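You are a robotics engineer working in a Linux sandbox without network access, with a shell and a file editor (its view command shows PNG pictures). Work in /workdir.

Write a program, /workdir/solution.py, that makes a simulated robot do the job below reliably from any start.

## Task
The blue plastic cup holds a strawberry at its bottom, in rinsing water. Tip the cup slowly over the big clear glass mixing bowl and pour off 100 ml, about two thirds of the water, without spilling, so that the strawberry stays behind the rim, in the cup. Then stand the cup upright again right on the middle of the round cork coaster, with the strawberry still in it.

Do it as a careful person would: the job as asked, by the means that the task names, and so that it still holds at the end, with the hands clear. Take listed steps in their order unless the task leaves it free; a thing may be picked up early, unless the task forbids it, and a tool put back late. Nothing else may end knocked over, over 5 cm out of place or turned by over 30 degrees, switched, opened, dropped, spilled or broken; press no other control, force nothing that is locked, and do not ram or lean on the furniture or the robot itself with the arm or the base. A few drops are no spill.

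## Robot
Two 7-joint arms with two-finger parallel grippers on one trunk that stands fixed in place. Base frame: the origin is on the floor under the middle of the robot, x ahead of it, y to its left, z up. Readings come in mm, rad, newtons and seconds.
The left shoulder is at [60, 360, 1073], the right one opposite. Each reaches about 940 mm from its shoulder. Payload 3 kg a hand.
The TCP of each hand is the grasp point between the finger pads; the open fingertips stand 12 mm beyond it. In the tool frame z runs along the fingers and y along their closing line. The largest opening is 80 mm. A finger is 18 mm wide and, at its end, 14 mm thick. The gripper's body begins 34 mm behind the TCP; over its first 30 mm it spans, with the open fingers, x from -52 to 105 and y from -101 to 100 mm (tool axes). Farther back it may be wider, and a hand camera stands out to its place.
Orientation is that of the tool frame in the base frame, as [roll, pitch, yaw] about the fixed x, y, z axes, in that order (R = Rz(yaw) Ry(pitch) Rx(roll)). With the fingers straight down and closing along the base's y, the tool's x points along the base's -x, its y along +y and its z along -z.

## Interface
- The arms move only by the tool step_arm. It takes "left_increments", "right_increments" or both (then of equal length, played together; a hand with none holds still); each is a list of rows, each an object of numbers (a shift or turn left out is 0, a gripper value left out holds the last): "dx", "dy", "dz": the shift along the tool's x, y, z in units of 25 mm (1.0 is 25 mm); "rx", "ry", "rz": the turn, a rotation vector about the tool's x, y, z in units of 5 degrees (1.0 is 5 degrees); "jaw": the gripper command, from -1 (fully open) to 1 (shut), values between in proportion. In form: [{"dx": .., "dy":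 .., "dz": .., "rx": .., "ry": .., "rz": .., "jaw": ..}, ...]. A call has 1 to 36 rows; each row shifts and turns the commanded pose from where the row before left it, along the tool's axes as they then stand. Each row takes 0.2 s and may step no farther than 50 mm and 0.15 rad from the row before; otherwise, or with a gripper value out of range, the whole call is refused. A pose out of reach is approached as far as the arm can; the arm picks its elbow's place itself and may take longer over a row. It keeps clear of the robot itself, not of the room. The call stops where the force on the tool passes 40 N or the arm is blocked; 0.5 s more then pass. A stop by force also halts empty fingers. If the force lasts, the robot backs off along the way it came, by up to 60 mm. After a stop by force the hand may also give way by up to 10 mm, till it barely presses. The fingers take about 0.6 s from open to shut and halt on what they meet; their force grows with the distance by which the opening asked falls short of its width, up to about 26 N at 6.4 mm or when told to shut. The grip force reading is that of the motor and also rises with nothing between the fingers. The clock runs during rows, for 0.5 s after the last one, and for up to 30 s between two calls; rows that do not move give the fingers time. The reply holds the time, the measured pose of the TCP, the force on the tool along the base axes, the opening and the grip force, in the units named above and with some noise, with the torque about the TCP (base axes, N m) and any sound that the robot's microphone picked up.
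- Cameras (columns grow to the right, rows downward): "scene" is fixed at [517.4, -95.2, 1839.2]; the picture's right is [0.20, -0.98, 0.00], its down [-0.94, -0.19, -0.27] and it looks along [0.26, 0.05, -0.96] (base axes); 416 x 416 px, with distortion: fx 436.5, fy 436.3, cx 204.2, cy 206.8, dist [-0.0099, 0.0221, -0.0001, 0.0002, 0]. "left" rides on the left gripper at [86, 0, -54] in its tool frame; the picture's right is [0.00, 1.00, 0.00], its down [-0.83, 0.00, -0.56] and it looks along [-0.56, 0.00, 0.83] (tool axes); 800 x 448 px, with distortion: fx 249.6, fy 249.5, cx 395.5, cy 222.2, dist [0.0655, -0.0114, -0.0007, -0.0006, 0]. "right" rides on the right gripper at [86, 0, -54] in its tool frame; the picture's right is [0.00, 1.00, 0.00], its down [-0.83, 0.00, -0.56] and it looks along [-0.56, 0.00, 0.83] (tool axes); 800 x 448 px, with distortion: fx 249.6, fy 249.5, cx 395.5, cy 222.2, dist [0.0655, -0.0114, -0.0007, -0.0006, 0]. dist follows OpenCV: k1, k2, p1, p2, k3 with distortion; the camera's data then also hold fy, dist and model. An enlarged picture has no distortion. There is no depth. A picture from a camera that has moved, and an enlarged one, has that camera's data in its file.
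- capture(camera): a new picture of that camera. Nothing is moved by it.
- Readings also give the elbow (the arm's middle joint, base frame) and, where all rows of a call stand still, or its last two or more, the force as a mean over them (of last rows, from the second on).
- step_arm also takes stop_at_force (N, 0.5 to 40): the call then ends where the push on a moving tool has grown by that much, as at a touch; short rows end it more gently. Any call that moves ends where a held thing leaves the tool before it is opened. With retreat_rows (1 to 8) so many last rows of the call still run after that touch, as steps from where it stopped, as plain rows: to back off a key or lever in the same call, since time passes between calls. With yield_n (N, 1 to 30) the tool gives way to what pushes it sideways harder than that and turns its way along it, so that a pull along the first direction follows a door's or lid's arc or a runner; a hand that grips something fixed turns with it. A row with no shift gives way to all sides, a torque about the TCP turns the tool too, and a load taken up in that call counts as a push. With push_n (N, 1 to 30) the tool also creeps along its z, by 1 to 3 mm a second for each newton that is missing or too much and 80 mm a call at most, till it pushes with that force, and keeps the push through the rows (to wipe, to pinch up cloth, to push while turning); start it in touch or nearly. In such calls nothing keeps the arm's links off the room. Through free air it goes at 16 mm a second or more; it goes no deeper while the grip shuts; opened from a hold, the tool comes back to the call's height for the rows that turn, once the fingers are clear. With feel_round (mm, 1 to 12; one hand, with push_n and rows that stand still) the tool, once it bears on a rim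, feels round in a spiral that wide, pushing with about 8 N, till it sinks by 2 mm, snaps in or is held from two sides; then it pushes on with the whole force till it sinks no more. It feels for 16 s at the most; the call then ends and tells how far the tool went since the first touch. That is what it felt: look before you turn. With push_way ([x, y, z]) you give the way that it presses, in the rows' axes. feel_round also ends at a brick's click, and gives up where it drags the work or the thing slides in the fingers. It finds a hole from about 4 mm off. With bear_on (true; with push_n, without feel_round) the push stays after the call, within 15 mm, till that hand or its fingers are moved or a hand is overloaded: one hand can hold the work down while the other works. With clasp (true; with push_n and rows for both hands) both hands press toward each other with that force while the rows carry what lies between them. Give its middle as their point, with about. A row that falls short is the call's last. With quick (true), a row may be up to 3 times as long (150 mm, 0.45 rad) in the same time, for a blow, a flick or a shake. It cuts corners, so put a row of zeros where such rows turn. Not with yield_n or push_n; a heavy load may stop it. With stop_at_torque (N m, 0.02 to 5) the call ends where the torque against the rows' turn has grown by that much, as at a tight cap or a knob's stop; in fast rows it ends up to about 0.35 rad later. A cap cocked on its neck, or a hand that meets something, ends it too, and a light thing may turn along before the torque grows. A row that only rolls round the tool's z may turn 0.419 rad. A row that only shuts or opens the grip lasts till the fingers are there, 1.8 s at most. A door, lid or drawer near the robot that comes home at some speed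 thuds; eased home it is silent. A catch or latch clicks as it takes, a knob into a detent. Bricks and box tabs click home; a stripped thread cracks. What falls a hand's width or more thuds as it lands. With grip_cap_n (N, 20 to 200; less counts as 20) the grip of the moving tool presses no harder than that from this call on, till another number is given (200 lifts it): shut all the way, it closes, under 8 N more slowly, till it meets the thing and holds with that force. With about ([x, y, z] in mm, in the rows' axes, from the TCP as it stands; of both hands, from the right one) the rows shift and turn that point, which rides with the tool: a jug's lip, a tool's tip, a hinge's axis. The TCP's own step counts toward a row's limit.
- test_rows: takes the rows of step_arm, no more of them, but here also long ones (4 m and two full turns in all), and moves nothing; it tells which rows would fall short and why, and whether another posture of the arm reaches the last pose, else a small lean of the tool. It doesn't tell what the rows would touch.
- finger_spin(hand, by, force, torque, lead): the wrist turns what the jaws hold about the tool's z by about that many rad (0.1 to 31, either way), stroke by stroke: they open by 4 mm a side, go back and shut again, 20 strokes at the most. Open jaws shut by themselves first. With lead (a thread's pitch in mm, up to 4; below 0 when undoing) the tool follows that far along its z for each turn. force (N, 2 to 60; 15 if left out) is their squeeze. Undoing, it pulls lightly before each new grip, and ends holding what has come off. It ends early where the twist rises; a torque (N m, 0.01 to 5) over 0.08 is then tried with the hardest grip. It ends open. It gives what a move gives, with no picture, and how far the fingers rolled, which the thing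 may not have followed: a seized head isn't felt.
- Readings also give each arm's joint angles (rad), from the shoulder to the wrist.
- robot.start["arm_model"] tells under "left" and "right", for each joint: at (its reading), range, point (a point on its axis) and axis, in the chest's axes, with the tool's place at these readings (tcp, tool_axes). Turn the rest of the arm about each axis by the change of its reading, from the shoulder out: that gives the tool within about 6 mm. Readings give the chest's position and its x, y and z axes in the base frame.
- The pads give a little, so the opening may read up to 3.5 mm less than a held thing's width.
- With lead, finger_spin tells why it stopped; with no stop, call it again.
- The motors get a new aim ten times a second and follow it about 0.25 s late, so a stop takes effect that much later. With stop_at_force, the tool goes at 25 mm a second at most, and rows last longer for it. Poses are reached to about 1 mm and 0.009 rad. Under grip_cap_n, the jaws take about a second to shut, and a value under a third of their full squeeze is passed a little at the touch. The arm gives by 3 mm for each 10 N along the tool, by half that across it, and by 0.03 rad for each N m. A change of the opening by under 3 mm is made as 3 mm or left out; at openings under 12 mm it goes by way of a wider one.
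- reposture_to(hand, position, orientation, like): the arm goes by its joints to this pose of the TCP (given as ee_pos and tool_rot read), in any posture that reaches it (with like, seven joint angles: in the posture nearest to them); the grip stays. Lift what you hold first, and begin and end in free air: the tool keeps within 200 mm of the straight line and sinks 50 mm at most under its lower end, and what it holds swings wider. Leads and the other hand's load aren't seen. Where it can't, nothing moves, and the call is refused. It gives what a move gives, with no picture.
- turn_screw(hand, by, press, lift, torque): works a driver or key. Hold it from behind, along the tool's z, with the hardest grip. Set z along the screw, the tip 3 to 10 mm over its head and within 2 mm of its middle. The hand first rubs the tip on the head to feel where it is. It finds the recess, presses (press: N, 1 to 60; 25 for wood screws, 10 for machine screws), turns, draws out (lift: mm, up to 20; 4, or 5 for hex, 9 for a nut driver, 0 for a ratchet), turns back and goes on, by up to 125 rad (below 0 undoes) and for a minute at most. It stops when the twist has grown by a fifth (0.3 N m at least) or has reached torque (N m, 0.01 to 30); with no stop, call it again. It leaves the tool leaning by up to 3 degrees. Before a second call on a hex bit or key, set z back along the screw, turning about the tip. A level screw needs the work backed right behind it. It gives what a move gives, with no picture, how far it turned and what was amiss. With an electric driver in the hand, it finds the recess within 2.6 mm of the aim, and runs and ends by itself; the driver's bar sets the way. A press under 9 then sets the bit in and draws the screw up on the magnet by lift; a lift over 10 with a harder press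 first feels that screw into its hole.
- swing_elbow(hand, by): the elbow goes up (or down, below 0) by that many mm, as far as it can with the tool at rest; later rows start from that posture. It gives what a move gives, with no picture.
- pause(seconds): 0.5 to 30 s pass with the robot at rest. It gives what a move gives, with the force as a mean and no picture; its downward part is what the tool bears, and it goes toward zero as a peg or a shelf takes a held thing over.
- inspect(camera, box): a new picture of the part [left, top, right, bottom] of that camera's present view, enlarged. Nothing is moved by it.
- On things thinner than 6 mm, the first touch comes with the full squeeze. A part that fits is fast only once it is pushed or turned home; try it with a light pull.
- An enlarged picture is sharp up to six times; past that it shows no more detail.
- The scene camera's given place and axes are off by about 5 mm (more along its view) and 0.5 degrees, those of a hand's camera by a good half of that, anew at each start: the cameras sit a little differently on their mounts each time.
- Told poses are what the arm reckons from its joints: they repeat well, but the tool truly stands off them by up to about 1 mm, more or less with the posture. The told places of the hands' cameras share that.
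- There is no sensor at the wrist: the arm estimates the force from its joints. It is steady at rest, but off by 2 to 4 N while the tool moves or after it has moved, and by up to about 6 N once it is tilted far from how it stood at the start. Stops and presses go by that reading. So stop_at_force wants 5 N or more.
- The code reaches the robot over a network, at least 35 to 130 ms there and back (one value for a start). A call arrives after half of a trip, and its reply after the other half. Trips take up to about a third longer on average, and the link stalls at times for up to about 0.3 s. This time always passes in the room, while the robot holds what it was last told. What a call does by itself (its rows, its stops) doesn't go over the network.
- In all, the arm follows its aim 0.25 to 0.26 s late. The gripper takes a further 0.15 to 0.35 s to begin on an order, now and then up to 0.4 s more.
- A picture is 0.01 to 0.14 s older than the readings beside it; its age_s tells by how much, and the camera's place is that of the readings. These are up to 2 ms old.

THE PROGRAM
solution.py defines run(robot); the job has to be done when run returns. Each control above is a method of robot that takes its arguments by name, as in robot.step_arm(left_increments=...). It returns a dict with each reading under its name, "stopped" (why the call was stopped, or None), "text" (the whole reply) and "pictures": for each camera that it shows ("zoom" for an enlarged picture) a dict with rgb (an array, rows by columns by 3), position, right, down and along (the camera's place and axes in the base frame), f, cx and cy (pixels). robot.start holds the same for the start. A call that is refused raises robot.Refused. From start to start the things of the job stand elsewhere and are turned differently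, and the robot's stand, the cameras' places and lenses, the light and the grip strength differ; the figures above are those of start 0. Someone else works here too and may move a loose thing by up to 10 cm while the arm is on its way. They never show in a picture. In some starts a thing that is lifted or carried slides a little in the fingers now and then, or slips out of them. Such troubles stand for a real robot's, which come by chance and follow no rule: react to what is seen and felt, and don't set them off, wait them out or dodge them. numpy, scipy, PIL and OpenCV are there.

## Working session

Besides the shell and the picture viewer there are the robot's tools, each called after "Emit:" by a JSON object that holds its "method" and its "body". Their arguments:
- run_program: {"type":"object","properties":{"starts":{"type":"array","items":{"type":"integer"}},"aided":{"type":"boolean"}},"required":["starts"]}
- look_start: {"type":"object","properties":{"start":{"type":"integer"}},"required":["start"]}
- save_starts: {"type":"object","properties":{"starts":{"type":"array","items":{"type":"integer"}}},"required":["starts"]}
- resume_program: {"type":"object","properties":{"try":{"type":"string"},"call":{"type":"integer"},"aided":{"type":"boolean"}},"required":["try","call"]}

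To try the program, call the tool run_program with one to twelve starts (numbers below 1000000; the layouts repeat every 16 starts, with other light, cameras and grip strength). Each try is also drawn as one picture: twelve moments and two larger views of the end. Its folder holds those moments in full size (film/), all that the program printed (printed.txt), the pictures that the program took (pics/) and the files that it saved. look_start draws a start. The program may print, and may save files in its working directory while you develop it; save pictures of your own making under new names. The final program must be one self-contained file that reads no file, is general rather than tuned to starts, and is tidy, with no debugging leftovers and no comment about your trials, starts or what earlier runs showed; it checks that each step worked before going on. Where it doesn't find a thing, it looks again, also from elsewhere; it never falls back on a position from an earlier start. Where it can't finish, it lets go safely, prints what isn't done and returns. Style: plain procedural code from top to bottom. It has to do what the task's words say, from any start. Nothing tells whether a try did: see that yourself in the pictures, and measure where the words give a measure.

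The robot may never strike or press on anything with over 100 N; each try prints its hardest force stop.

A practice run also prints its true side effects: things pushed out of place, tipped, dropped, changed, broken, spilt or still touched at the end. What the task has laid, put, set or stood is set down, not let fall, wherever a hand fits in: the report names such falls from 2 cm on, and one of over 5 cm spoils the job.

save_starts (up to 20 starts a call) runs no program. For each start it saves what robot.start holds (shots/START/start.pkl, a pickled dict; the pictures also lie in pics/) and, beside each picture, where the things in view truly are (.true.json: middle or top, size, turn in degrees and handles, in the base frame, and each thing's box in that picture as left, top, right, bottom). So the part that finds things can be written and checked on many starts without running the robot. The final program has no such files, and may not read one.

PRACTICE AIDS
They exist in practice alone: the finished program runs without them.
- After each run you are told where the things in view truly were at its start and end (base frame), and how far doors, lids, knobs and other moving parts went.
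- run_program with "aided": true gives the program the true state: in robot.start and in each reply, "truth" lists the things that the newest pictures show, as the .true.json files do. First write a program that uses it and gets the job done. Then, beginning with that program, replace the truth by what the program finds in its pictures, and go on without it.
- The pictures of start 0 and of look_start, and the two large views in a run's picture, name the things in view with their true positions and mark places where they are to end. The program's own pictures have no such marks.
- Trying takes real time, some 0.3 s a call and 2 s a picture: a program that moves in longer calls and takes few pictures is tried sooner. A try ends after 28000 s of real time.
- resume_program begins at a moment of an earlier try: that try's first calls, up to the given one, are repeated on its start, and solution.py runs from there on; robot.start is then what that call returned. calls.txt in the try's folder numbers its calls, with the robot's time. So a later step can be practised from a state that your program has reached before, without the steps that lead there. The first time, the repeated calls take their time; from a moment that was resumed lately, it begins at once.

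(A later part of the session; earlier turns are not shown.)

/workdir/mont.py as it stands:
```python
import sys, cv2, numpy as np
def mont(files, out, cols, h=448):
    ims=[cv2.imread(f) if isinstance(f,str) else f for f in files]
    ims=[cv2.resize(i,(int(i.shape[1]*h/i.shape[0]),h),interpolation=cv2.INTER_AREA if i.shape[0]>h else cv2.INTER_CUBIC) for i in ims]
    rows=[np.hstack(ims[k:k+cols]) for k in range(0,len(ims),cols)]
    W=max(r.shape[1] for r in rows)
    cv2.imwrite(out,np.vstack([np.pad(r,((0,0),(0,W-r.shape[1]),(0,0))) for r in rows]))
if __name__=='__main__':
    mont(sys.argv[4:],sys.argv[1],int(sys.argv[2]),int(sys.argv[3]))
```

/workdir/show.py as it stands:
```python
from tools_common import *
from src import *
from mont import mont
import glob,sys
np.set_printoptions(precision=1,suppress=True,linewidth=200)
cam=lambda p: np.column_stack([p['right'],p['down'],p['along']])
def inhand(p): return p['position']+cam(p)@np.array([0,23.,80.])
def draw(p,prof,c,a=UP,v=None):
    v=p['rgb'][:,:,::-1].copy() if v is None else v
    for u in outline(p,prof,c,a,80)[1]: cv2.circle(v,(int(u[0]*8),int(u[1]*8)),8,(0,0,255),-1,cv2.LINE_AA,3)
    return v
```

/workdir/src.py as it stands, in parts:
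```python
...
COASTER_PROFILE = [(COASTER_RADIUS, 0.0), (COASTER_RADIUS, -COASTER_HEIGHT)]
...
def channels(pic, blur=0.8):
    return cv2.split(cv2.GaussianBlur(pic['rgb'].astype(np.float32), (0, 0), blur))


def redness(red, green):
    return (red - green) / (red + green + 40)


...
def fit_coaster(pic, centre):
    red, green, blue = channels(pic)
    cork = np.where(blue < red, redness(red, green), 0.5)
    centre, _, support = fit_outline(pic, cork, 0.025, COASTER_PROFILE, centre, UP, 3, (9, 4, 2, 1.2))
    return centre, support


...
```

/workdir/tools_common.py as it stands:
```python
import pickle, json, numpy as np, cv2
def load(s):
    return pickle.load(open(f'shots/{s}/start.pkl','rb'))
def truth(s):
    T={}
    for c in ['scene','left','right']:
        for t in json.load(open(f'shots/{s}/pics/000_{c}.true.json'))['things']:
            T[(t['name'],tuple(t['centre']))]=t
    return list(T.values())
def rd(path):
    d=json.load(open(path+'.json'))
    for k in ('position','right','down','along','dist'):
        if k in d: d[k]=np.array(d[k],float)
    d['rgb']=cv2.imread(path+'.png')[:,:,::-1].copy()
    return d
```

```bash
cd /workdir && ls runs; cat runs/008_start1/printed.txt; ls runs/008_start1/pics
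```

```text
002_start0
003_start0
004_start0
005_start0
007_start1
008_start1
008_start2
   cup scene [ 699.2 -142.   934.4] 1.0
   bowl? [914. -35. 939.] 0.78 [-0.07 -0.06 -0.07] 55
  t 4.1 left [ 744.   144.7 1178.7] [-0.3  0.7 -0.4] [0.147, 0.419, 0.112, 1.285, 0.265, 1.278, -1.117] 80.0 [-0.6, 0.6, 0.3] None []
   cup left [ 699.5 -140.6  932.8] 1.0
   bowl? [912. -30. 938.] 0.64 [-0.04 -0.03 -0.03] 49
  t 10.7 right [ 632.3 -237.2 1023.8] [ 0.  -0.8  0. ] [0.017, 0.098, -0.019, 2.354, 1.925, 1.028, 0.656] 80.0 [-0.4, 0.7, 0.8] None []
   cup right [ 702.3 -136.8  932.6] 0.98
  t 12.7 right [ 649.5 -210.4  914.2] [0.  1.7 0.6] [0.033, 0.394, 0.009, 2.255, 2.073, 1.089, 0.436] 80.0 [0.0, -1.0, 0.6] None []
   cup right [ 702.6 -137.2  932.5] 1.0
   camera error [ 2.  -0.3 -4.5] [12.8 12.3]
  t 14.2 right [ 669.6 -184.1  913.1] [-0.2 -0.2 -0.4] [0.066, 0.438, 0.033, 2.175, 2.107, 1.033, 0.45] 80.0 [-1.2, 0.3, -0.2] None []
   cup right [ 702.3 -137.2  932.7] 0.96
  t 16.1 right [ 696.  -147.1  917.3] [ 0.2 -1.   0.7] [0.108, 0.497, 0.065, 2.063, 2.147, 0.972, 0.473] 80.0 [-1.5, 0.3, -0.7] None []
   grip [-11.9  -0.7 -14.9] [ 0.2  0.8 -0. ] 0.98 lean 1.1
   shut 68.3 28.1
  t 20.3 right [ 696.3 -146.  1014.2] [ 0.5  1.3 -0.6] [0.117, 0.295, 0.079, 2.093, 2.049, 0.857, 0.663] 68.3 [-0.5, -0.9, -2.9] None []
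   grip [-11.5   0.2 -15.6] [ 0.2  0.  -0. ] 0.93 lean 0.8
   bowl? [912. -32. 938.] 0.65 [-0.03 -0.02 -0.03] 43
  t 24.7 right [ 828.8 -311.  1014.2] [ 0.7 -0.2  0. ] [-0.019, 0.553, -0.033, 1.71, 1.984, 0.833, 0.819] 68.2 [-0.5, 0.5, -1.1] None []
   grip [-12.    0.2 -15.2] [ 0.2  0.4 -0.1] 0.94 lean 0.1
   bowl? [912. -32. 938.] 0.63 [-0.05 -0.04 -0.04] 45
  t 26.4 right [ 827.3 -311.  1014.5] [-0.4  0.1 -0.1] [-0.017, 0.546, -0.031, 1.719, 1.995, 0.824, 0.812] 68.2 [0.6, 0.4, -1.1] None []
   grip [-11.7   0.  -15.4] [ 0.2  0.4 -0.1] 0.94 lean 0.1
   level 14.5 score 0.128 rival 0.004 room 47.4
   level 14.6 score 0.130 rival 0.004 room 47.7
  t 30.6 right [ 828.8 -303.4 1023.3] [0.2 0.3 0.6] [0.094, 0.513, -0.073, 1.688, 1.792, 0.565, 0.824] 68.2 [-0.8, -0.2, -1.7] None []
   grip [-11.7   0.1 -15.6] [ 0.6  0.8 -0.1] 0.99 lean 18.4
  t 35.3 right [ 829.8 -289.9 1021.6] [ 0.2 -0.2 -0.8] [0.305, 0.534, -0.199, 1.674, 1.417, 0.281, 1.002] 68.2 [-0.1, -0.2, -0.5] None []
   grip [-11.5   0.4 -15.6] [ 0.6  0.4 -0.1] 0.94 lean 41.9
  t 38.9 right [ 829.5 -279.2 1017.8] [-0.8  0.4  1.1] [0.469, 0.569, -0.347, 1.698, 1.1, 0.188, 1.22] 68.0 [-0.8, -1.0, -0.7] None []
   grip [-11.9   0.1 -15.2] [ 0.9  0.7 -0.2] 0.93 lean 55.4
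  t 40.9 right [ 830.7 -277.3 1014.4] [ 0.2 -0.7 -0.7] [0.543, 0.597, -0.426, 1.702, 1.007, 0.166, 1.314] 67.8 [0.0, 0.7, -0.9] None []
   grip [-11.5   0.4 -15.6] [ 0.7  0.8 -0.2] 0.91 lean 59.3
  t 48.2 right [ 828.2 -310.8 1014.3] [ 0.3 -0.2  0.1] [-0.024, 0.55, -0.023, 1.712, 1.976, 0.819, 0.833] 67.8 [-0.5, 1.4, 0.1] None []
   grip [-12.2   0.2 -14.9] [ 0.3  0.8 -0.1] 0.98 lean 0.4
   level 49.7 score 0.052 rival 0.006 room 144.6
   level 49.7 score 0.056 rival 0.007 room 144.6
POUR first 47.5 last 59.4 steepest 59.3 room 144.6 overrun -0.9 poured 97.1
   berry 0.035 [-0.05  0.06  0.11]
   coaster left [ 698.  -135.5  854.8] [ 698.8 -147.7  847.7] 0.96
  t 56.0 right [ 694.9 -147.2 1014.8] [-0.1 -0.1 -0.1] [0.082, 0.293, 0.112, 2.098, 2.046, 0.859, 0.66] 67.8 [0.8, -0.2, -0.2] None []
   grip [-12.    0.  -15.5] [ 0.2  0.2 -0. ] 0.93 lean 0.5
  t 58.5 right [ 695.5 -146.8  935.3] [0.3 0.2 0.1] [0.073, 0.456, 0.108, 2.072, 2.117, 0.925, 0.508] 66.4 [0.0, 0.6, 0.5] None []
   grip [-13.2  -0.1 -15.8] [-0.1 -1.2  0. ] 0.89 lean 1.8
   coaster left [ 699.5 -135.5  854.8] [ 698.9 -147.4  848.1] 0.73
   cup over it [ 700.9 -140.   950.7] [ 1.5 -0.1] 0.92
   way [  0.06777809  -7.51717805 -24.6863342 ]
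  t 60.3 right [ 695.8 -146.4  917.7] [0.3 0.4 1.9] [0.07, 0.496, 0.108, 2.061, 2.131, 0.946, 0.473] 66.4 [-1.7, -0.8, 5.9] None []
  t 61.8 right [ 695.7 -146.6  917.2] [-0.1 -0.2 16. ] [0.066, 0.499, 0.108, 2.061, 2.135, 0.956, 0.464] 66.4 [-0.5, 0.0, 1.3] stopped in row 4 (right hand): the force on the tool changed by as much as was asked; the commanded pose now lies on the row's line, as far along as the tool got []
  t 63.0 right [ 695.9 -146.5  917.3] [ 0.2  0.1 15.1] [0.066, 0.497, 0.108, 2.059, 2.129, 0.951, 0.471] 66.4 [-0.7, -0.2, 1.3] stopped in row 3 (right hand): the force on the tool changed by as much as was asked; the commanded pose now lies on the row's line, as far along as the tool got []
  t 64.3 right [ 695.7 -146.7  917.2] [-0.2 -0.2 16.4] [0.066, 0.497, 0.11, 2.061, 2.131, 0.951, 0.469] 66.4 [-0.5, -0.2, 2.0] stopped in row 3 (right hand): the force on the tool changed by as much as was asked; the commanded pose now lies on the row's line, as far along as the tool got []
  t 65.7 right [ 695.6 -147.   917.3] [-0.1 -0.3 15.1] [0.065, 0.497, 0.11, 2.061, 2.131, 0.951, 0.469] 66.4 [-1.0, -0.2, 1.3] stopped in row 4 (right hand): the force on the tool changed by as much as was asked; the commanded pose now lies on the row's line, as far along as the tool got []
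  t 68.5 right [ 658.1 -200.6  920.7] [-0.1 -0.3  0.7] [-0.007, 0.398, 0.075, 2.222, 2.066, 1.044, 0.452] 80.0 [0.2, 2.2, 0.9] None []
  t 70.3 right [ 647.4 -216.6 1050.3] [ 0.7  0.4 -0.4] [-0.021, 0.086, 0.073, 2.299, 1.929, 0.967, 0.719] 80.0 [0.4, 0.9, -0.7] None []
   cup left [ 700.2 -138.9  933. ] 1.0
   coaster left [ 699.5 -134.   854.8] [ 700.  -146.2  848.6] 0.73
   cup over it [ 700.3 -140.5  932.7] [ 0.2 -1.2] 0.99
   final way [-0.07255266 -7.38491042 -6.1070049 ]
   bowl? [912. -29. 938.] 0.63 [-0.03 -0.01 -0.02] 42
  t 72.6 right [ 633.  -234.7 1024.5] [-0.2  0.1  0.5] [-0.045, 0.099, 0.051, 2.353, 1.93, 1.021, 0.656] 80.0 [0.0, 1.3, 1.4] None []
   cup right [ 703.1 -135.   932.9] 0.98
  t 74.7 right [ 650.5 -210.5  912.9] [ 0.1 -0.  -1. ] [-0.024, 0.398, 0.07, 2.244, 2.051, 1.059, 0.435] 80.0 [0.2, 0.1, 1.1] None []
   cup right [ 703.  -135.5  932.7] 1.0
   camera error [ 1.6 -0.1 -4.7] [13.3 12.9]
  t 76.2 right [ 670.  -182.3  914.1] [-0.4 -0.1  0.4] [0.009, 0.442, 0.094, 2.169, 2.091, 1.019, 0.445] 80.0 [-0.8, -0.5, 0.2] None []
   cup right [ 703.  -135.4  932.7] 0.96
  t 78.1 right [ 697.5 -144.3  916.5] [1.  0.3 0.3] [0.058, 0.504, 0.124, 2.054, 2.145, 0.944, 0.449] 80.0 [-1.9, -0.2, 0.7] None []
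   grip [-10.3  -0.5 -16. ] [-0.3  0.2  0.1] 1.0 lean 0.4
   shut 66.9 27.4
  t 82.3 right [ 697.2 -144.3 1013.6] [-0.2  0.2 -0.2] [0.058, 0.304, 0.141, 2.089, 2.061, 0.855, 0.639] 66.9 [-0.8, 0.0, -1.7] None []
   grip [-10.4  -0.1 -15.9] [-0.3  0.2  0.1] 1.0 lean 0.5
   berry 0.066 [-0.09  0.06  0.13]
   coaster left [ 699.5 -135.5  854.8] [ 699.8 -146.9  847.7] 0.96
  t 84.4 right [ 694.  -155.7 1013.6] [ 0.2 -0.3 -0.3] [0.045, 0.29, 0.133, 2.11, 2.046, 0.867, 0.634] 66.9 [0.4, 1.4, 0.0] None []
   grip [-10.5  -0.  -16. ] [-0.3  0.2  0.1] 1.0 lean 0.3
  t 86.3 right [ 693.6 -155.2  935.1] [-0.1  0.3  0.3] [0.04, 0.447, 0.129, 2.087, 2.121, 0.925, 0.487] 66.9 [-0.1, 0.4, 0.1] None []
   grip [-10.3  -0.2 -16.3] [-0.3  0.   0.1] 0.99 lean 0.5
   coaster left [ 699.5 -135.5  854.8] [ 699.8 -146.7  848. ] 0.73
   cup over it [ 696.9 -150.6  951.6] [ 0.7 -0.4] 0.89
   way [  3.94735598   3.40450439 -25.64506642]
  t 88.2 right [ 696.9 -152.4  935.3] [-0.6 -0.6  0.2] [0.044, 0.456, 0.131, 2.072, 2.121, 0.916, 0.49] 66.9 [-1.5, 0.5, -1.4] None []
  t 89.4 right [ 697.2 -151.8  916.3] [0.3 0.6 1.6] [0.042, 0.499, 0.129, 2.061, 2.136, 0.939, 0.454] 66.9 [-0.7, 0.6, 4.9] None []
  t 90.8 right [ 697.4 -151.9  916.2] [ 0.2 -0.1 16.4] [0.04, 0.499, 0.129, 2.061, 2.136, 0.942, 0.45] 66.9 [-0.2, 0.5, 1.3] stopped in row 3 (right hand): the force on the tool changed by as much as was asked; the commanded pose now lies on the row's line, as far along as the tool got []
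  t 92.1 right [ 697.4 -151.9  916.2] [ 0.   0.  16.5] [0.04, 0.499, 0.131, 2.061, 2.136, 0.942, 0.45] 66.9 [0.5, 0.5, 1.1] stopped in row 4 (right hand): the force on the tool changed by as much as was asked; the commanded pose now lies on the row's line, as far along as the tool got []
  t 93.4 right [ 697.3 -152.   916.2] [-0.1 -0.1 16.5] [0.038, 0.499, 0.131, 2.061, 2.136, 0.942, 0.45] 66.9 [0.2, 0.7, 1.1] stopped in row 3 (right hand): the force on the tool changed by as much as was asked; the commanded pose now lies on the row's line, as far along as the tool got []
  t 94.7 right [ 697.2 -152.   916.2] [-0.1  0.  16.5] [0.038, 0.499, 0.131, 2.061, 2.136, 0.942, 0.45] 66.9 [0.4, 0.9, 0.8] stopped in row 3 (right hand): the force on the tool changed by as much as was asked; the commanded pose now lies on the row's line, as far along as the tool got []
  t 97.7 right [ 659.2 -204.6  919.5] [-0.1  0.2  0.4] [-0.035, 0.4, 0.096, 2.224, 2.073, 1.035, 0.435] 79.8 [0.7, 1.6, 0.1] None []
  t 99.5 right [ 648.2 -221.4 1049.6] [ 0.7 -0.5  0.1] [-0.049, 0.084, 0.096, 2.302, 1.937, 0.958, 0.705] 79.8 [-0.1, 0.9, -0.6] None []
   cup left [ 700.3 -146.9  932.8] 0.99
   coaster left [ 701.  -134.   854.8] [ 700.6 -145.9  848.3] 0.72
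   cup over it [ 700.3 -148.5  932.5] [ 0.2 -1.2] 1.0
   final way [ 0.51688881  0.90967094 -6.26554728]
Poured 97 ml.
000_left.json
000_left.png
000_right.json
000_right.png
000_scene.json
000_scene.png
001_scene.json
001_scene.png
002_zoom.json
002_zoom.png
003_scene.json
003_scene.png
005_left.json
005_left.png
006_zoom.json
006_zoom.png
007_left.json
007_left.png
011_right.json
011_right.png
013_right.json
013_right.png
014_right.json
014_right.png
016_right.json
016_right.png
019_right.json
019_right.png
022_right.json
022_right.png
023_left.json
023_left.png
027_right.json
027_right.png
028_left.json
028_left.png
031_right.json
031_right.png
032_right.json
032_right.png
033_zoom.json
033_zoom.png
035_zoom.json
035_zoom.png
038_right.json
038_right.png
040_right.json
040_right.png
043_right.json
043_right.png
045_right.json
045_right.png
050_right.json
050_right.png
051_right.json
051_right.png
052_zoom.json
052_zoom.png
054_zoom.json
054_zoom.png
055_right.json
055_right.png
056_left.json
056_left.png
057_zoom.json
057_zoom.png
060_right.json
060_right.png
062_right.json
062_right.png
063_left.json
063_left.png
064_zoom.json
064_zoom.png
075_left.json
075_left.png
076_zoom.json
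076_zoom.png
077_left.json
077_left.png
078_zoom.json
078_zoom.png
079_left.json
079_left.png
082_right.json
082_right.png
085_right.json
085_right.png
086_right.json
086_right.png
088_right.json
088_right.png
090_right.json
090_right.png
094_right.json
094_right.png
095_right.json
095_right.png
096_left.json
096_left.png
097_zoom.json
097_zoom.png
100_right.json
100_right.png
103_right.json
103_right.png
104_left.json
104_left.png
105_zoom.json
105_zoom.png
117_left.json
117_left.png
118_zoom.json
118_zoom.png
119_left.json
119_left.png
120_zoom.json
120_zoom.png
```

```bash
cd /workdir && cat > t.py <<'EOF'
from show import *
ims=[]
for n,g in (('057',[698,-135.5,854.8]),('064',[699.5,-135.5,854.8]),('078',[699.5,-134,854.8])):
    p=rd('runs/008_start1/pics/%s_zoom'%n)
    c,s=fit_coaster(p,np.array(g))
    v=draw(p,COASTER_PROFILE,c)
    ims.append(v)
    r,gr,b=channels(p)
    ims.append(cv2.cvtColor(np.clip(128+redness(r,gr)*800,0,255).astype(np.uint8),cv2.COLOR_GRAY2BGR))
    print(c,s,p['position'],p['f'])
mont(ims,'m.png',2,448)
EOF
python3 t.py
```

```text
[ 698.8 -147.7  847.7] 0.9625 [ 718.   240.4 1200.3] 1459.6
[ 698.9 -147.4  848.1] 0.73125 [ 718.   240.5 1200.3] 1419.3
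[ 700.  -146.2  848.6] 0.73125 [ 718.   240.4 1200.4] 1477.6
```

View /workdir/m.png

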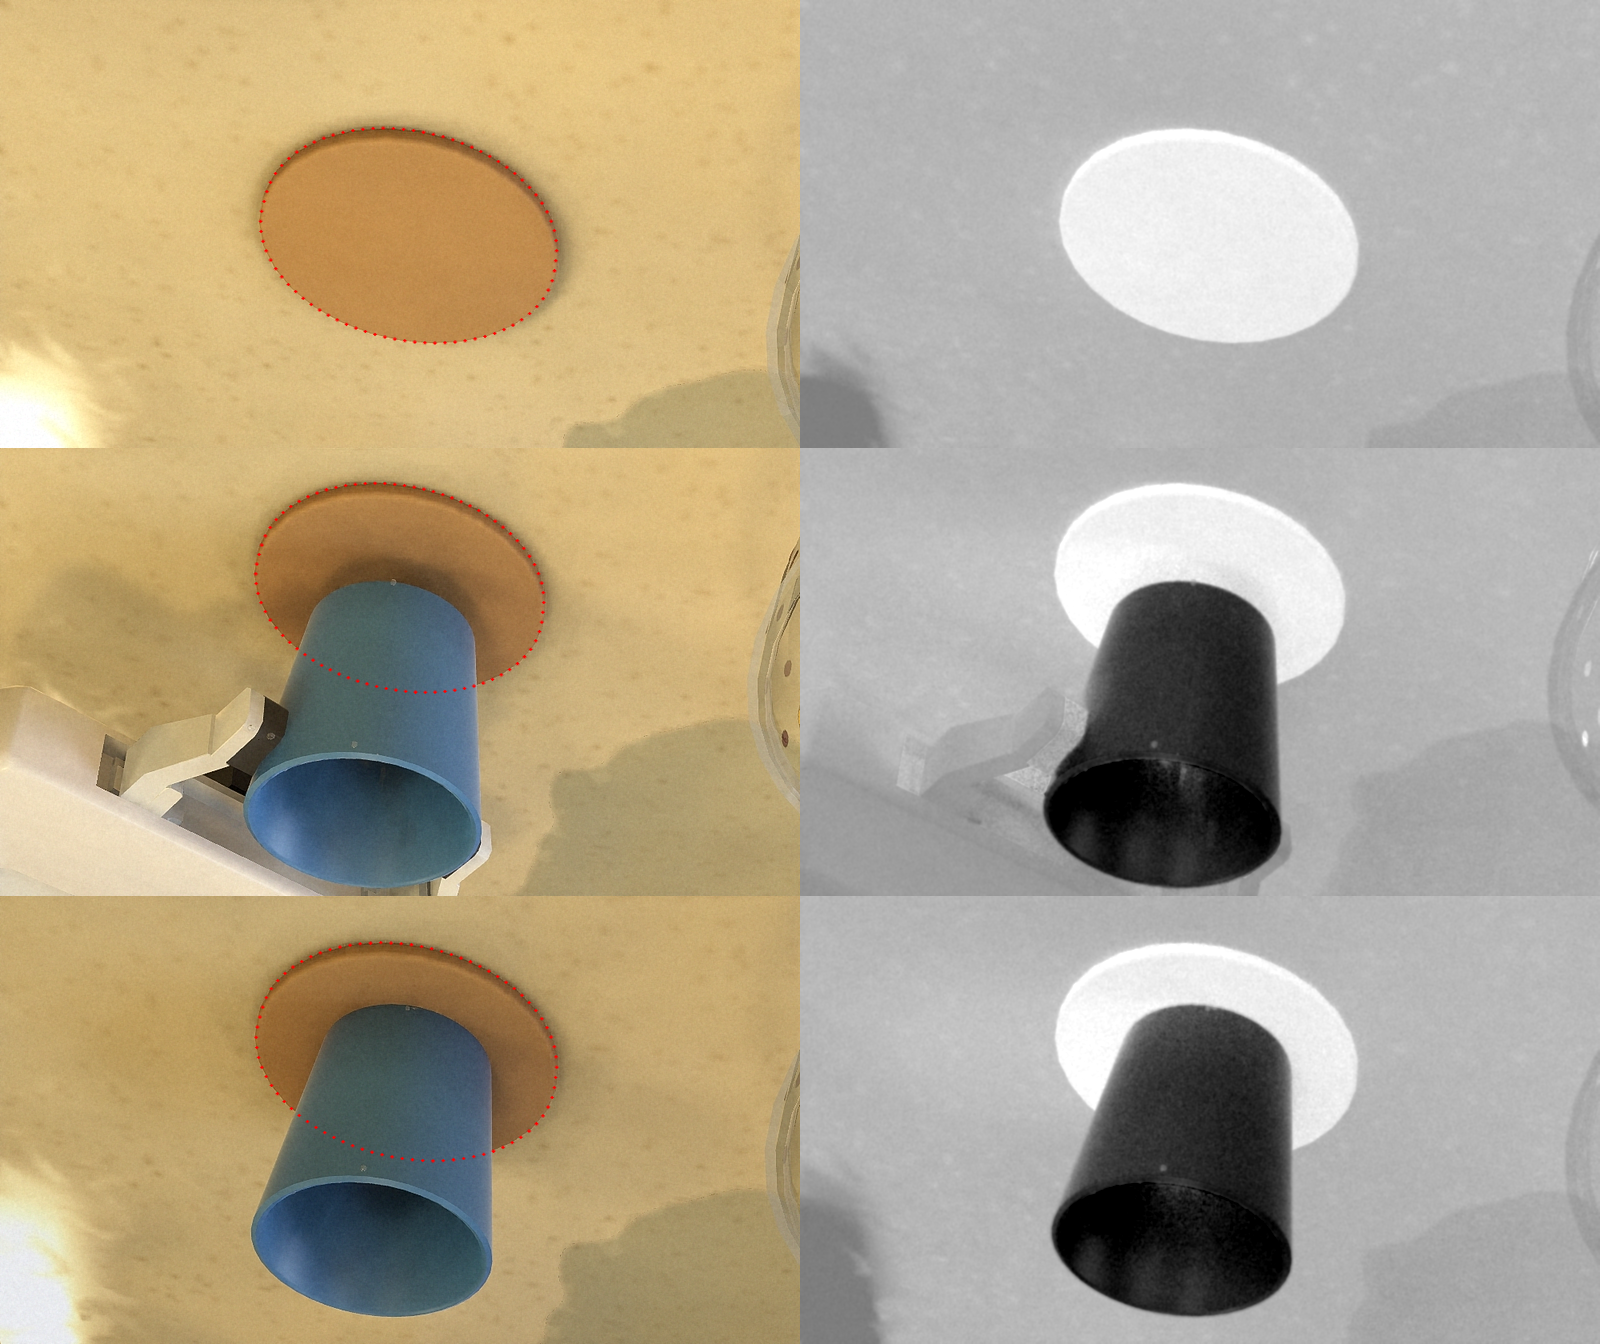

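```bash
cd /workdir && python3 -c "
from tools_common import *
for s in (0,1,2,3,104):
    for t in truth(s):
        if any(k in t['name'] for k in ('coaster','cup','straw','bowl')): print(s,{k:v for k,v in t.items() if k!='box'})
"; grep -v '^  t ' runs/008_start2/printed.txt | head -70; cat runs/008_start2/calls.txt | head -70 | cut -c1-150
```

```text
0 {'name': 'plastic cup', 'centre': [700.0, -90.0, 895.0], 'size': [72.0, 72.0, 78.0], 'yaw': 180.0, 'tilt': 0, 'foot_top_z': [856.0, 934.0]}
0 {'name': 'glass mixing bowl', 'centre': [907.0, -19.0, 894.0], 'size': [228.0, 222.0, 89.0], 'yaw': -86.0, 'tilt': 0, 'foot_top_z': [850.0, 939.0]}
0 {'name': 'cork coaster', 'centre': [700.0, -90.0, 853.0], 'size': [100.0, 100.0, 6.0], 'yaw': 180.0, 'tilt': 0, 'foot_top_z': [850.0, 856.0]}
1 {'name': 'plastic cup', 'centre': [700.0, -140.0, 895.0], 'size': [72.0, 72.0, 78.0], 'yaw': 180.0, 'tilt': 0, 'foot_top_z': [856.0, 934.0]}
1 {'name': 'glass mixing bowl', 'centre': [917.0, -33.0, 894.0], 'size': [228.0, 222.0, 89.0], 'yaw': -15.0, 'tilt': 0, 'foot_top_z': [850.0, 939.0]}
1 {'name': 'cork coaster', 'centre': [700.0, -140.0, 853.0], 'size': [100.0, 100.0, 6.0], 'yaw': 180.0, 'tilt': 0, 'foot_top_z': [850.0, 856.0]}
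2 {'name': 'plastic cup', 'centre': [700.0, -190.0, 895.0], 'size': [72.0, 72.0, 78.0], 'yaw': 180.0, 'tilt': 0, 'foot_top_z': [856.0, 934.0]}
2 {'name': 'glass mixing bowl', 'centre': [904.0, -97.0, 894.0], 'size': [228.0, 222.0, 89.0], 'yaw': 91.0, 'tilt': 0, 'foot_top_z': [850.0, 939.0]}
3 {'name': 'plastic cup', 'centre': [700.0, -90.0, 895.0], 'size': [72.0, 72.0, 78.0], 'yaw': 180.0, 'tilt': 0, 'foot_top_z': [856.0, 934.0]}
3 {'name': 'glass mixing bowl', 'centre': [919.0, -30.0, 894.0], 'size': [228.0, 222.0, 89.0], 'yaw': -8.0, 'tilt': 0, 'foot_top_z': [850.0, 939.0]}
104 {'name': 'plastic cup', 'centre': [700.0, -90.0, 895.0], 'size': [72.0, 72.0, 78.0], 'yaw': 180.0, 'tilt': 0, 'foot_top_z': [856.0, 934.0]}
104 {'name': 'glass mixing bowl', 'centre': [911.0, -17.0, 894.0], 'size': [228.0, 222.0, 89.0], 'yaw': -6.0, 'tilt': 0, 'foot_top_z': [850.0, 939.0]}
   cup scene [ 700.1 -184.6  936.1] 0.98
   bowl? [900. -89. 941.] 0.66 [-0.07 -0.06 -0.07] 44
   cup left [ 697.8 -184.6  933.7] 0.98
   bowl? [899. -88. 939.] 0.69 [-0.04 -0.02 -0.02] 40
   cup right [ 696.7 -191.6  936.4] 0.99
   cup right [ 696.5 -191.7  936. ] 1.0
   camera error [0.6 1.4 3.6] [5.7 5.8]
   cup right [ 696.6 -192.   936.1] 0.96
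   grip [ -3.6  -1.3 -19.7] [ 0.3  0.3 -0.1] 0.99 lean 0.3
   shut 68.7 29.1
   grip [ -3.6  -1.3 -19.6] [ 0.3  0.3 -0.1] 1.0 lean 0.3
   bowl? [898. -89. 939.] 0.7 [-0.03 -0.02 -0.02] 42
   grip [ -3.7  -1.5 -19.4] [ 0.4  0.4 -0.1] 0.99 lean 0.1
   bowl? [899. -88. 939.] 0.69 [-0.05 -0.04 -0.04] 34
   grip [ -3.5  -1.1 -19.3] [ 0.4  0.4 -0.1] 0.99 lean 0.1
   level 14.6 score 0.140 rival 0.004 room 47.7
   level 14.7 score 0.140 rival 0.004 room 48.0
   grip [ -3.5  -1.1 -19.3] [ 0.6  0.5 -0.1] 1.0 lean 18.6
   grip [ -3.6  -0.7 -18.9] [ 0.6  0.7 -0.1] 1.0 lean 41.9
   grip [ -4.   -0.5 -18.6] [ 1.   1.1 -0.2] 0.91 lean 55.6
   grip [ -3.9  -0.9 -18.6] [ 1.   1.2 -0.2] 0.92 lean 59.4
   grip [ -3.5  -1.2 -19.4] [ 0.4  0.4 -0.1] 0.99 lean 1.2
   level 47.6 score 0.061 rival 0.005 room 139.4
   level 47.6 score 0.065 rival 0.005 room 139.4
POUR first 47.8 last 59.4 steepest 59.4 room 139.4 overrun -6.2 poured 91.6
   bowl? [899. -88. 939.] 0.68 [-0.03 -0.02 -0.01] 40
   grip [ -3.7  -0.8 -19.3] [ 0.4  0.6 -0.1] 1.0 lean 0.2
   grip [ -3.9  -1.  -18.8] [ 1.   1.2 -0.2] 0.91 lean 54.2
   grip [ -4.   -0.7 -18.8] [ 1.   1.3 -0.2] 0.91 lean 60.2
   grip [ -4.   -0.5 -18.5] [ 1.1  1.1 -0.2] 0.91 lean 61.9
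   grip [ -3.8  -1.1 -19.2] [ 0.4  0.6 -0.1] 1.0 lean 0.6
   level 52.2 score 0.048 rival 0.012 room 150.6
   level 52.3 score 0.053 rival 0.007 room 150.8
POUR first 47.8 last 61.9 steepest 61.9 room 150.7 overrun -3.2 poured 102.9
   berry 0.034 [-0.09  0.04  0.12]
   coaster left [ 696.5 -179.   855.7] [ 697.1 -193.8  846.4] 0.89
   grip [ -4.   -1.2 -19.5] [ 0.2  0.5 -0.1] 1.0 lean 0.5
   grip [ -3.5  -1.4 -19.8] [ 0.3  0.7 -0.1] 1.0 lean 0.3
   coaster left [ 696.5 -179.   855.7] [ 697.4 -192.   848.5] 0.68
   cup over it [ 698.4 -187.   948.9] [ 0.3 -0.8] 0.86
   way [ -0.68585964  -5.97513705 -22.34280449]
   cup left [ 697.5 -193.7  933.6] 0.99
   coaster left [ 698.  -179.   855.7] [ 697.9 -191.5  848.6] 0.71
   cup over it [ 697.7 -196.   933. ] [ 0.2 -1.7] 1.0
   final way [ 0.48239675  2.2062196  -6.48958569]
Poured 103 ml.
1 0.1 s capture
2 0.2 s inspect
3 0.3 s capture
4 4.1 s step_arm
5 4.2 s capture
6 4.4 s inspect
7 4.5 s capture
8 4.7 s test_rows
9 11.0 s step_arm
10 11.1 s capture
11 12.9 s step_arm
12 13.0 s capture
13 13.2 s capture
14 14.4 s step_arm
15 14.6 s capture
16 16.6 s step_arm
17 16.7 s capture
18 18.5 s step_arm
19 21.1 s step_arm
20 21.2 s capture
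21 21.4 s capture
22 21.6 s test_rows
23 25.2 s step_arm
24 25.3 s capture
25 25.5 s capture
26 25.7 s test_rows
27 27.0 s step_arm
28 27.1 s capture
29 27.2 s capture
30 27.4 s inspect
31 28.6 s pause
32 28.7 s inspect
33 31.0 s step_arm
34 31.1 s capture
35 35.8 s step_arm
36 35.9 s capture
37 39.3 s step_arm
38 39.5 s capture
39 41.3 s step_arm
40 41.4 s capture
41 43.6 s pause
42 48.6 s step_arm
43 50.2 s pause
44 50.3 s capture
45 50.5 s capture
46 50.6 s inspect
47 51.9 s pause
48 52.0 s inspect
49 52.1 s capture
50 52.4 s test_rows
51 53.6 s step_arm
52 53.7 s capture
53 59.0 s step_arm
54 59.1 s capture
55 61.0 s step_arm
56 61.1 s capture
57 62.3 s step_arm
58 62.5 s capture
59 64.6 s pause
60 69.8 s step_arm
61 71.4 s pause
62 71.5 s capture
63 71.7 s capture
64 71.8 s inspect
65 73.1 s pause
66 73.2 s inspect
67 73.4 s capture
68 73.5 s capture
69 73.8 s inspect
70 74.0 s test_rows
```

```bash
cd /workdir && python3 -c "
from tools_common import *
for s in range(16):
    print(s,[(t['name'],[int(v) for v in t['centre']],[int(v) for v in t['size']]) for t in truth(s) if 'coaster' not in t['name']])
"; python3 mont.py m.png 4 416 shots/{0,1,2,3,4,5,6,7,8,9,10,11,12,13,14,15}/pics/000_scene.png
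```

```text
0 [('plastic cup', [700, -90, 895], [72, 72, 78]), ('glass mixing bowl', [907, -19, 894], [228, 222, 89]), ('wooden spatula', [682, 274, 864], [288, 46, 11]), ('wooden spatula', [698, 330, 864], [288, 46, 11]), ('utensil tray', [710, 296, 854], [430, 164, 9]), ('table card stand', [625, -490, 891], [110, 50, 82])]
1 [('plastic cup', [700, -140, 895], [72, 72, 78]), ('glass mixing bowl', [917, -33, 894], [228, 222, 89]), ('wooden spatula', [682, 224, 864], [288, 46, 11]), ('wooden spatula', [698, 280, 864], [288, 46, 11]), ('utensil tray', [710, 246, 854], [430, 164, 9]), ('table card stand', [625, -540, 891], [110, 50, 82])]
2 [('plastic cup', [700, -190, 895], [72, 72, 78]), ('glass mixing bowl', [904, -97, 894], [228, 222, 89]), ('wooden spatula', [682, 174, 864], [288, 46, 11]), ('wooden spatula', [698, 230, 864], [288, 46, 11]), ('utensil tray', [710, 197, 854], [430, 164, 9])]
3 [('plastic cup', [700, -90, 895], [72, 72, 78]), ('glass mixing bowl', [919, -30, 894], [228, 222, 89]), ('wooden spatula', [682, 274, 864], [288, 46, 11]), ('wooden spatula', [698, 330, 864], [288, 46, 11]), ('utensil tray', [710, 296, 854], [430, 164, 9]), ('table card stand', [625, -490, 891], [110, 50, 82])]
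4 [('plastic cup', [700, -140, 895], [72, 72, 78]), ('glass mixing bowl', [915, -76, 894], [228, 222, 89]), ('wooden spatula', [682, 224, 864], [288, 46, 11]), ('wooden spatula', [698, 280, 864], [288, 46, 11]), ('utensil tray', [710, 246, 854], [430, 164, 9])]
5 [('plastic cup', [700, -190, 895], [72, 72, 78]), ('glass mixing bowl', [907, -124, 894], [228, 222, 89]), ('wooden spatula', [682, 174, 864], [288, 46, 11]), ('wooden spatula', [698, 230, 864], [288, 46, 11]), ('utensil tray', [710, 197, 854], [430, 164, 9])]
6 [('plastic cup', [700, -140, 895], [72, 72, 78]), ('glass mixing bowl', [919, -59, 894], [228, 222, 89]), ('table card stand', [625, -540, 891], [110, 50, 82]), ('wooden spatula', [682, 224, 864], [288, 46, 11]), ('wooden spatula', [698, 280, 864], [288, 46, 11]), ('utensil tray', [710, 247, 854], [430, 164, 9])]
7 [('plastic cup', [700, -140, 895], [72, 72, 78]), ('glass mixing bowl', [891, -55, 894], [228, 222, 89]), ('wooden spatula', [682, 224, 864], [288, 46, 11]), ('wooden spatula', [698, 280, 864], [288, 46, 11]), ('utensil tray', [710, 247, 854], [430, 164, 9]), ('table card stand', [625, -540, 891], [110, 50, 82])]
8 [('plastic cup', [700, -90, 895], [72, 72, 78]), ('glass mixing bowl', [911, -17, 894], [228, 222, 89]), ('wooden spatula', [682, 274, 864], [288, 46, 11]), ('utensil tray', [710, 297, 854], [430, 164, 9]), ('wooden spatula', [698, 330, 864], [288, 46, 11])]
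9 [('plastic cup', [700, -90, 895], [72, 72, 78]), ('glass mixing bowl', [917, -13, 894], [228, 222, 89]), ('wooden spatula', [682, 274, 864], [288, 46, 11]), ('wooden spatula', [698, 330, 864], [288, 46, 11]), ('utensil tray', [710, 296, 854], [430, 164, 9])]
10 [('plastic cup', [700, -140, 895], [72, 72, 78]), ('glass mixing bowl', [910, -34, 894], [228, 222, 89]), ('table card stand', [625, -540, 891], [110, 50, 82]), ('class sign', [799, -622, 1007], [235, 85, 314])]
11 [('plastic cup', [700, -90, 895], [72, 72, 78]), ('glass mixing bowl', [904, 7, 894], [228, 222, 89]), ('wooden spatula', [682, 274, 864], [288, 46, 11]), ('wooden spatula', [698, 330, 864], [288, 46, 11]), ('utensil tray', [710, 296, 854], [430, 164, 9])]
12 [('plastic cup', [700, -190, 895], [72, 72, 78]), ('glass mixing bowl', [920, -100, 894], [228, 222, 89]), ('wooden spatula', [682, 174, 864], [288, 46, 11]), ('wooden spatula', [698, 230, 864], [288, 46, 11]), ('utensil tray', [710, 196, 854], [430, 164, 9])]
13 [('plastic cup', [700, -140, 895], [72, 72, 78]), ('glass mixing bowl', [887, -39, 894], [228, 222, 89]), ('wooden spatula', [682, 224, 864], [288, 46, 11]), ('wooden spatula', [698, 280, 864], [288, 46, 11]), ('table card stand', [625, -540, 891], [110, 50, 82]), ('utensil tray', [710, 247, 854], [430, 164, 9])]
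14 [('plastic cup', [700, -140, 895], [72, 72, 78]), ('glass mixing bowl', [903, -62, 894], [228, 222, 89]), ('table card stand', [625, -540, 891], [110, 50, 82]), ('class sign', [799, -622, 1007], [235, 85, 314])]
15 [('plastic cup', [700, -190, 895], [72, 72, 78]), ('glass mixing bowl', [919, -101, 894], [228, 222, 89]), ('wooden spatula', [682, 174, 864], [288, 46, 11])]
```

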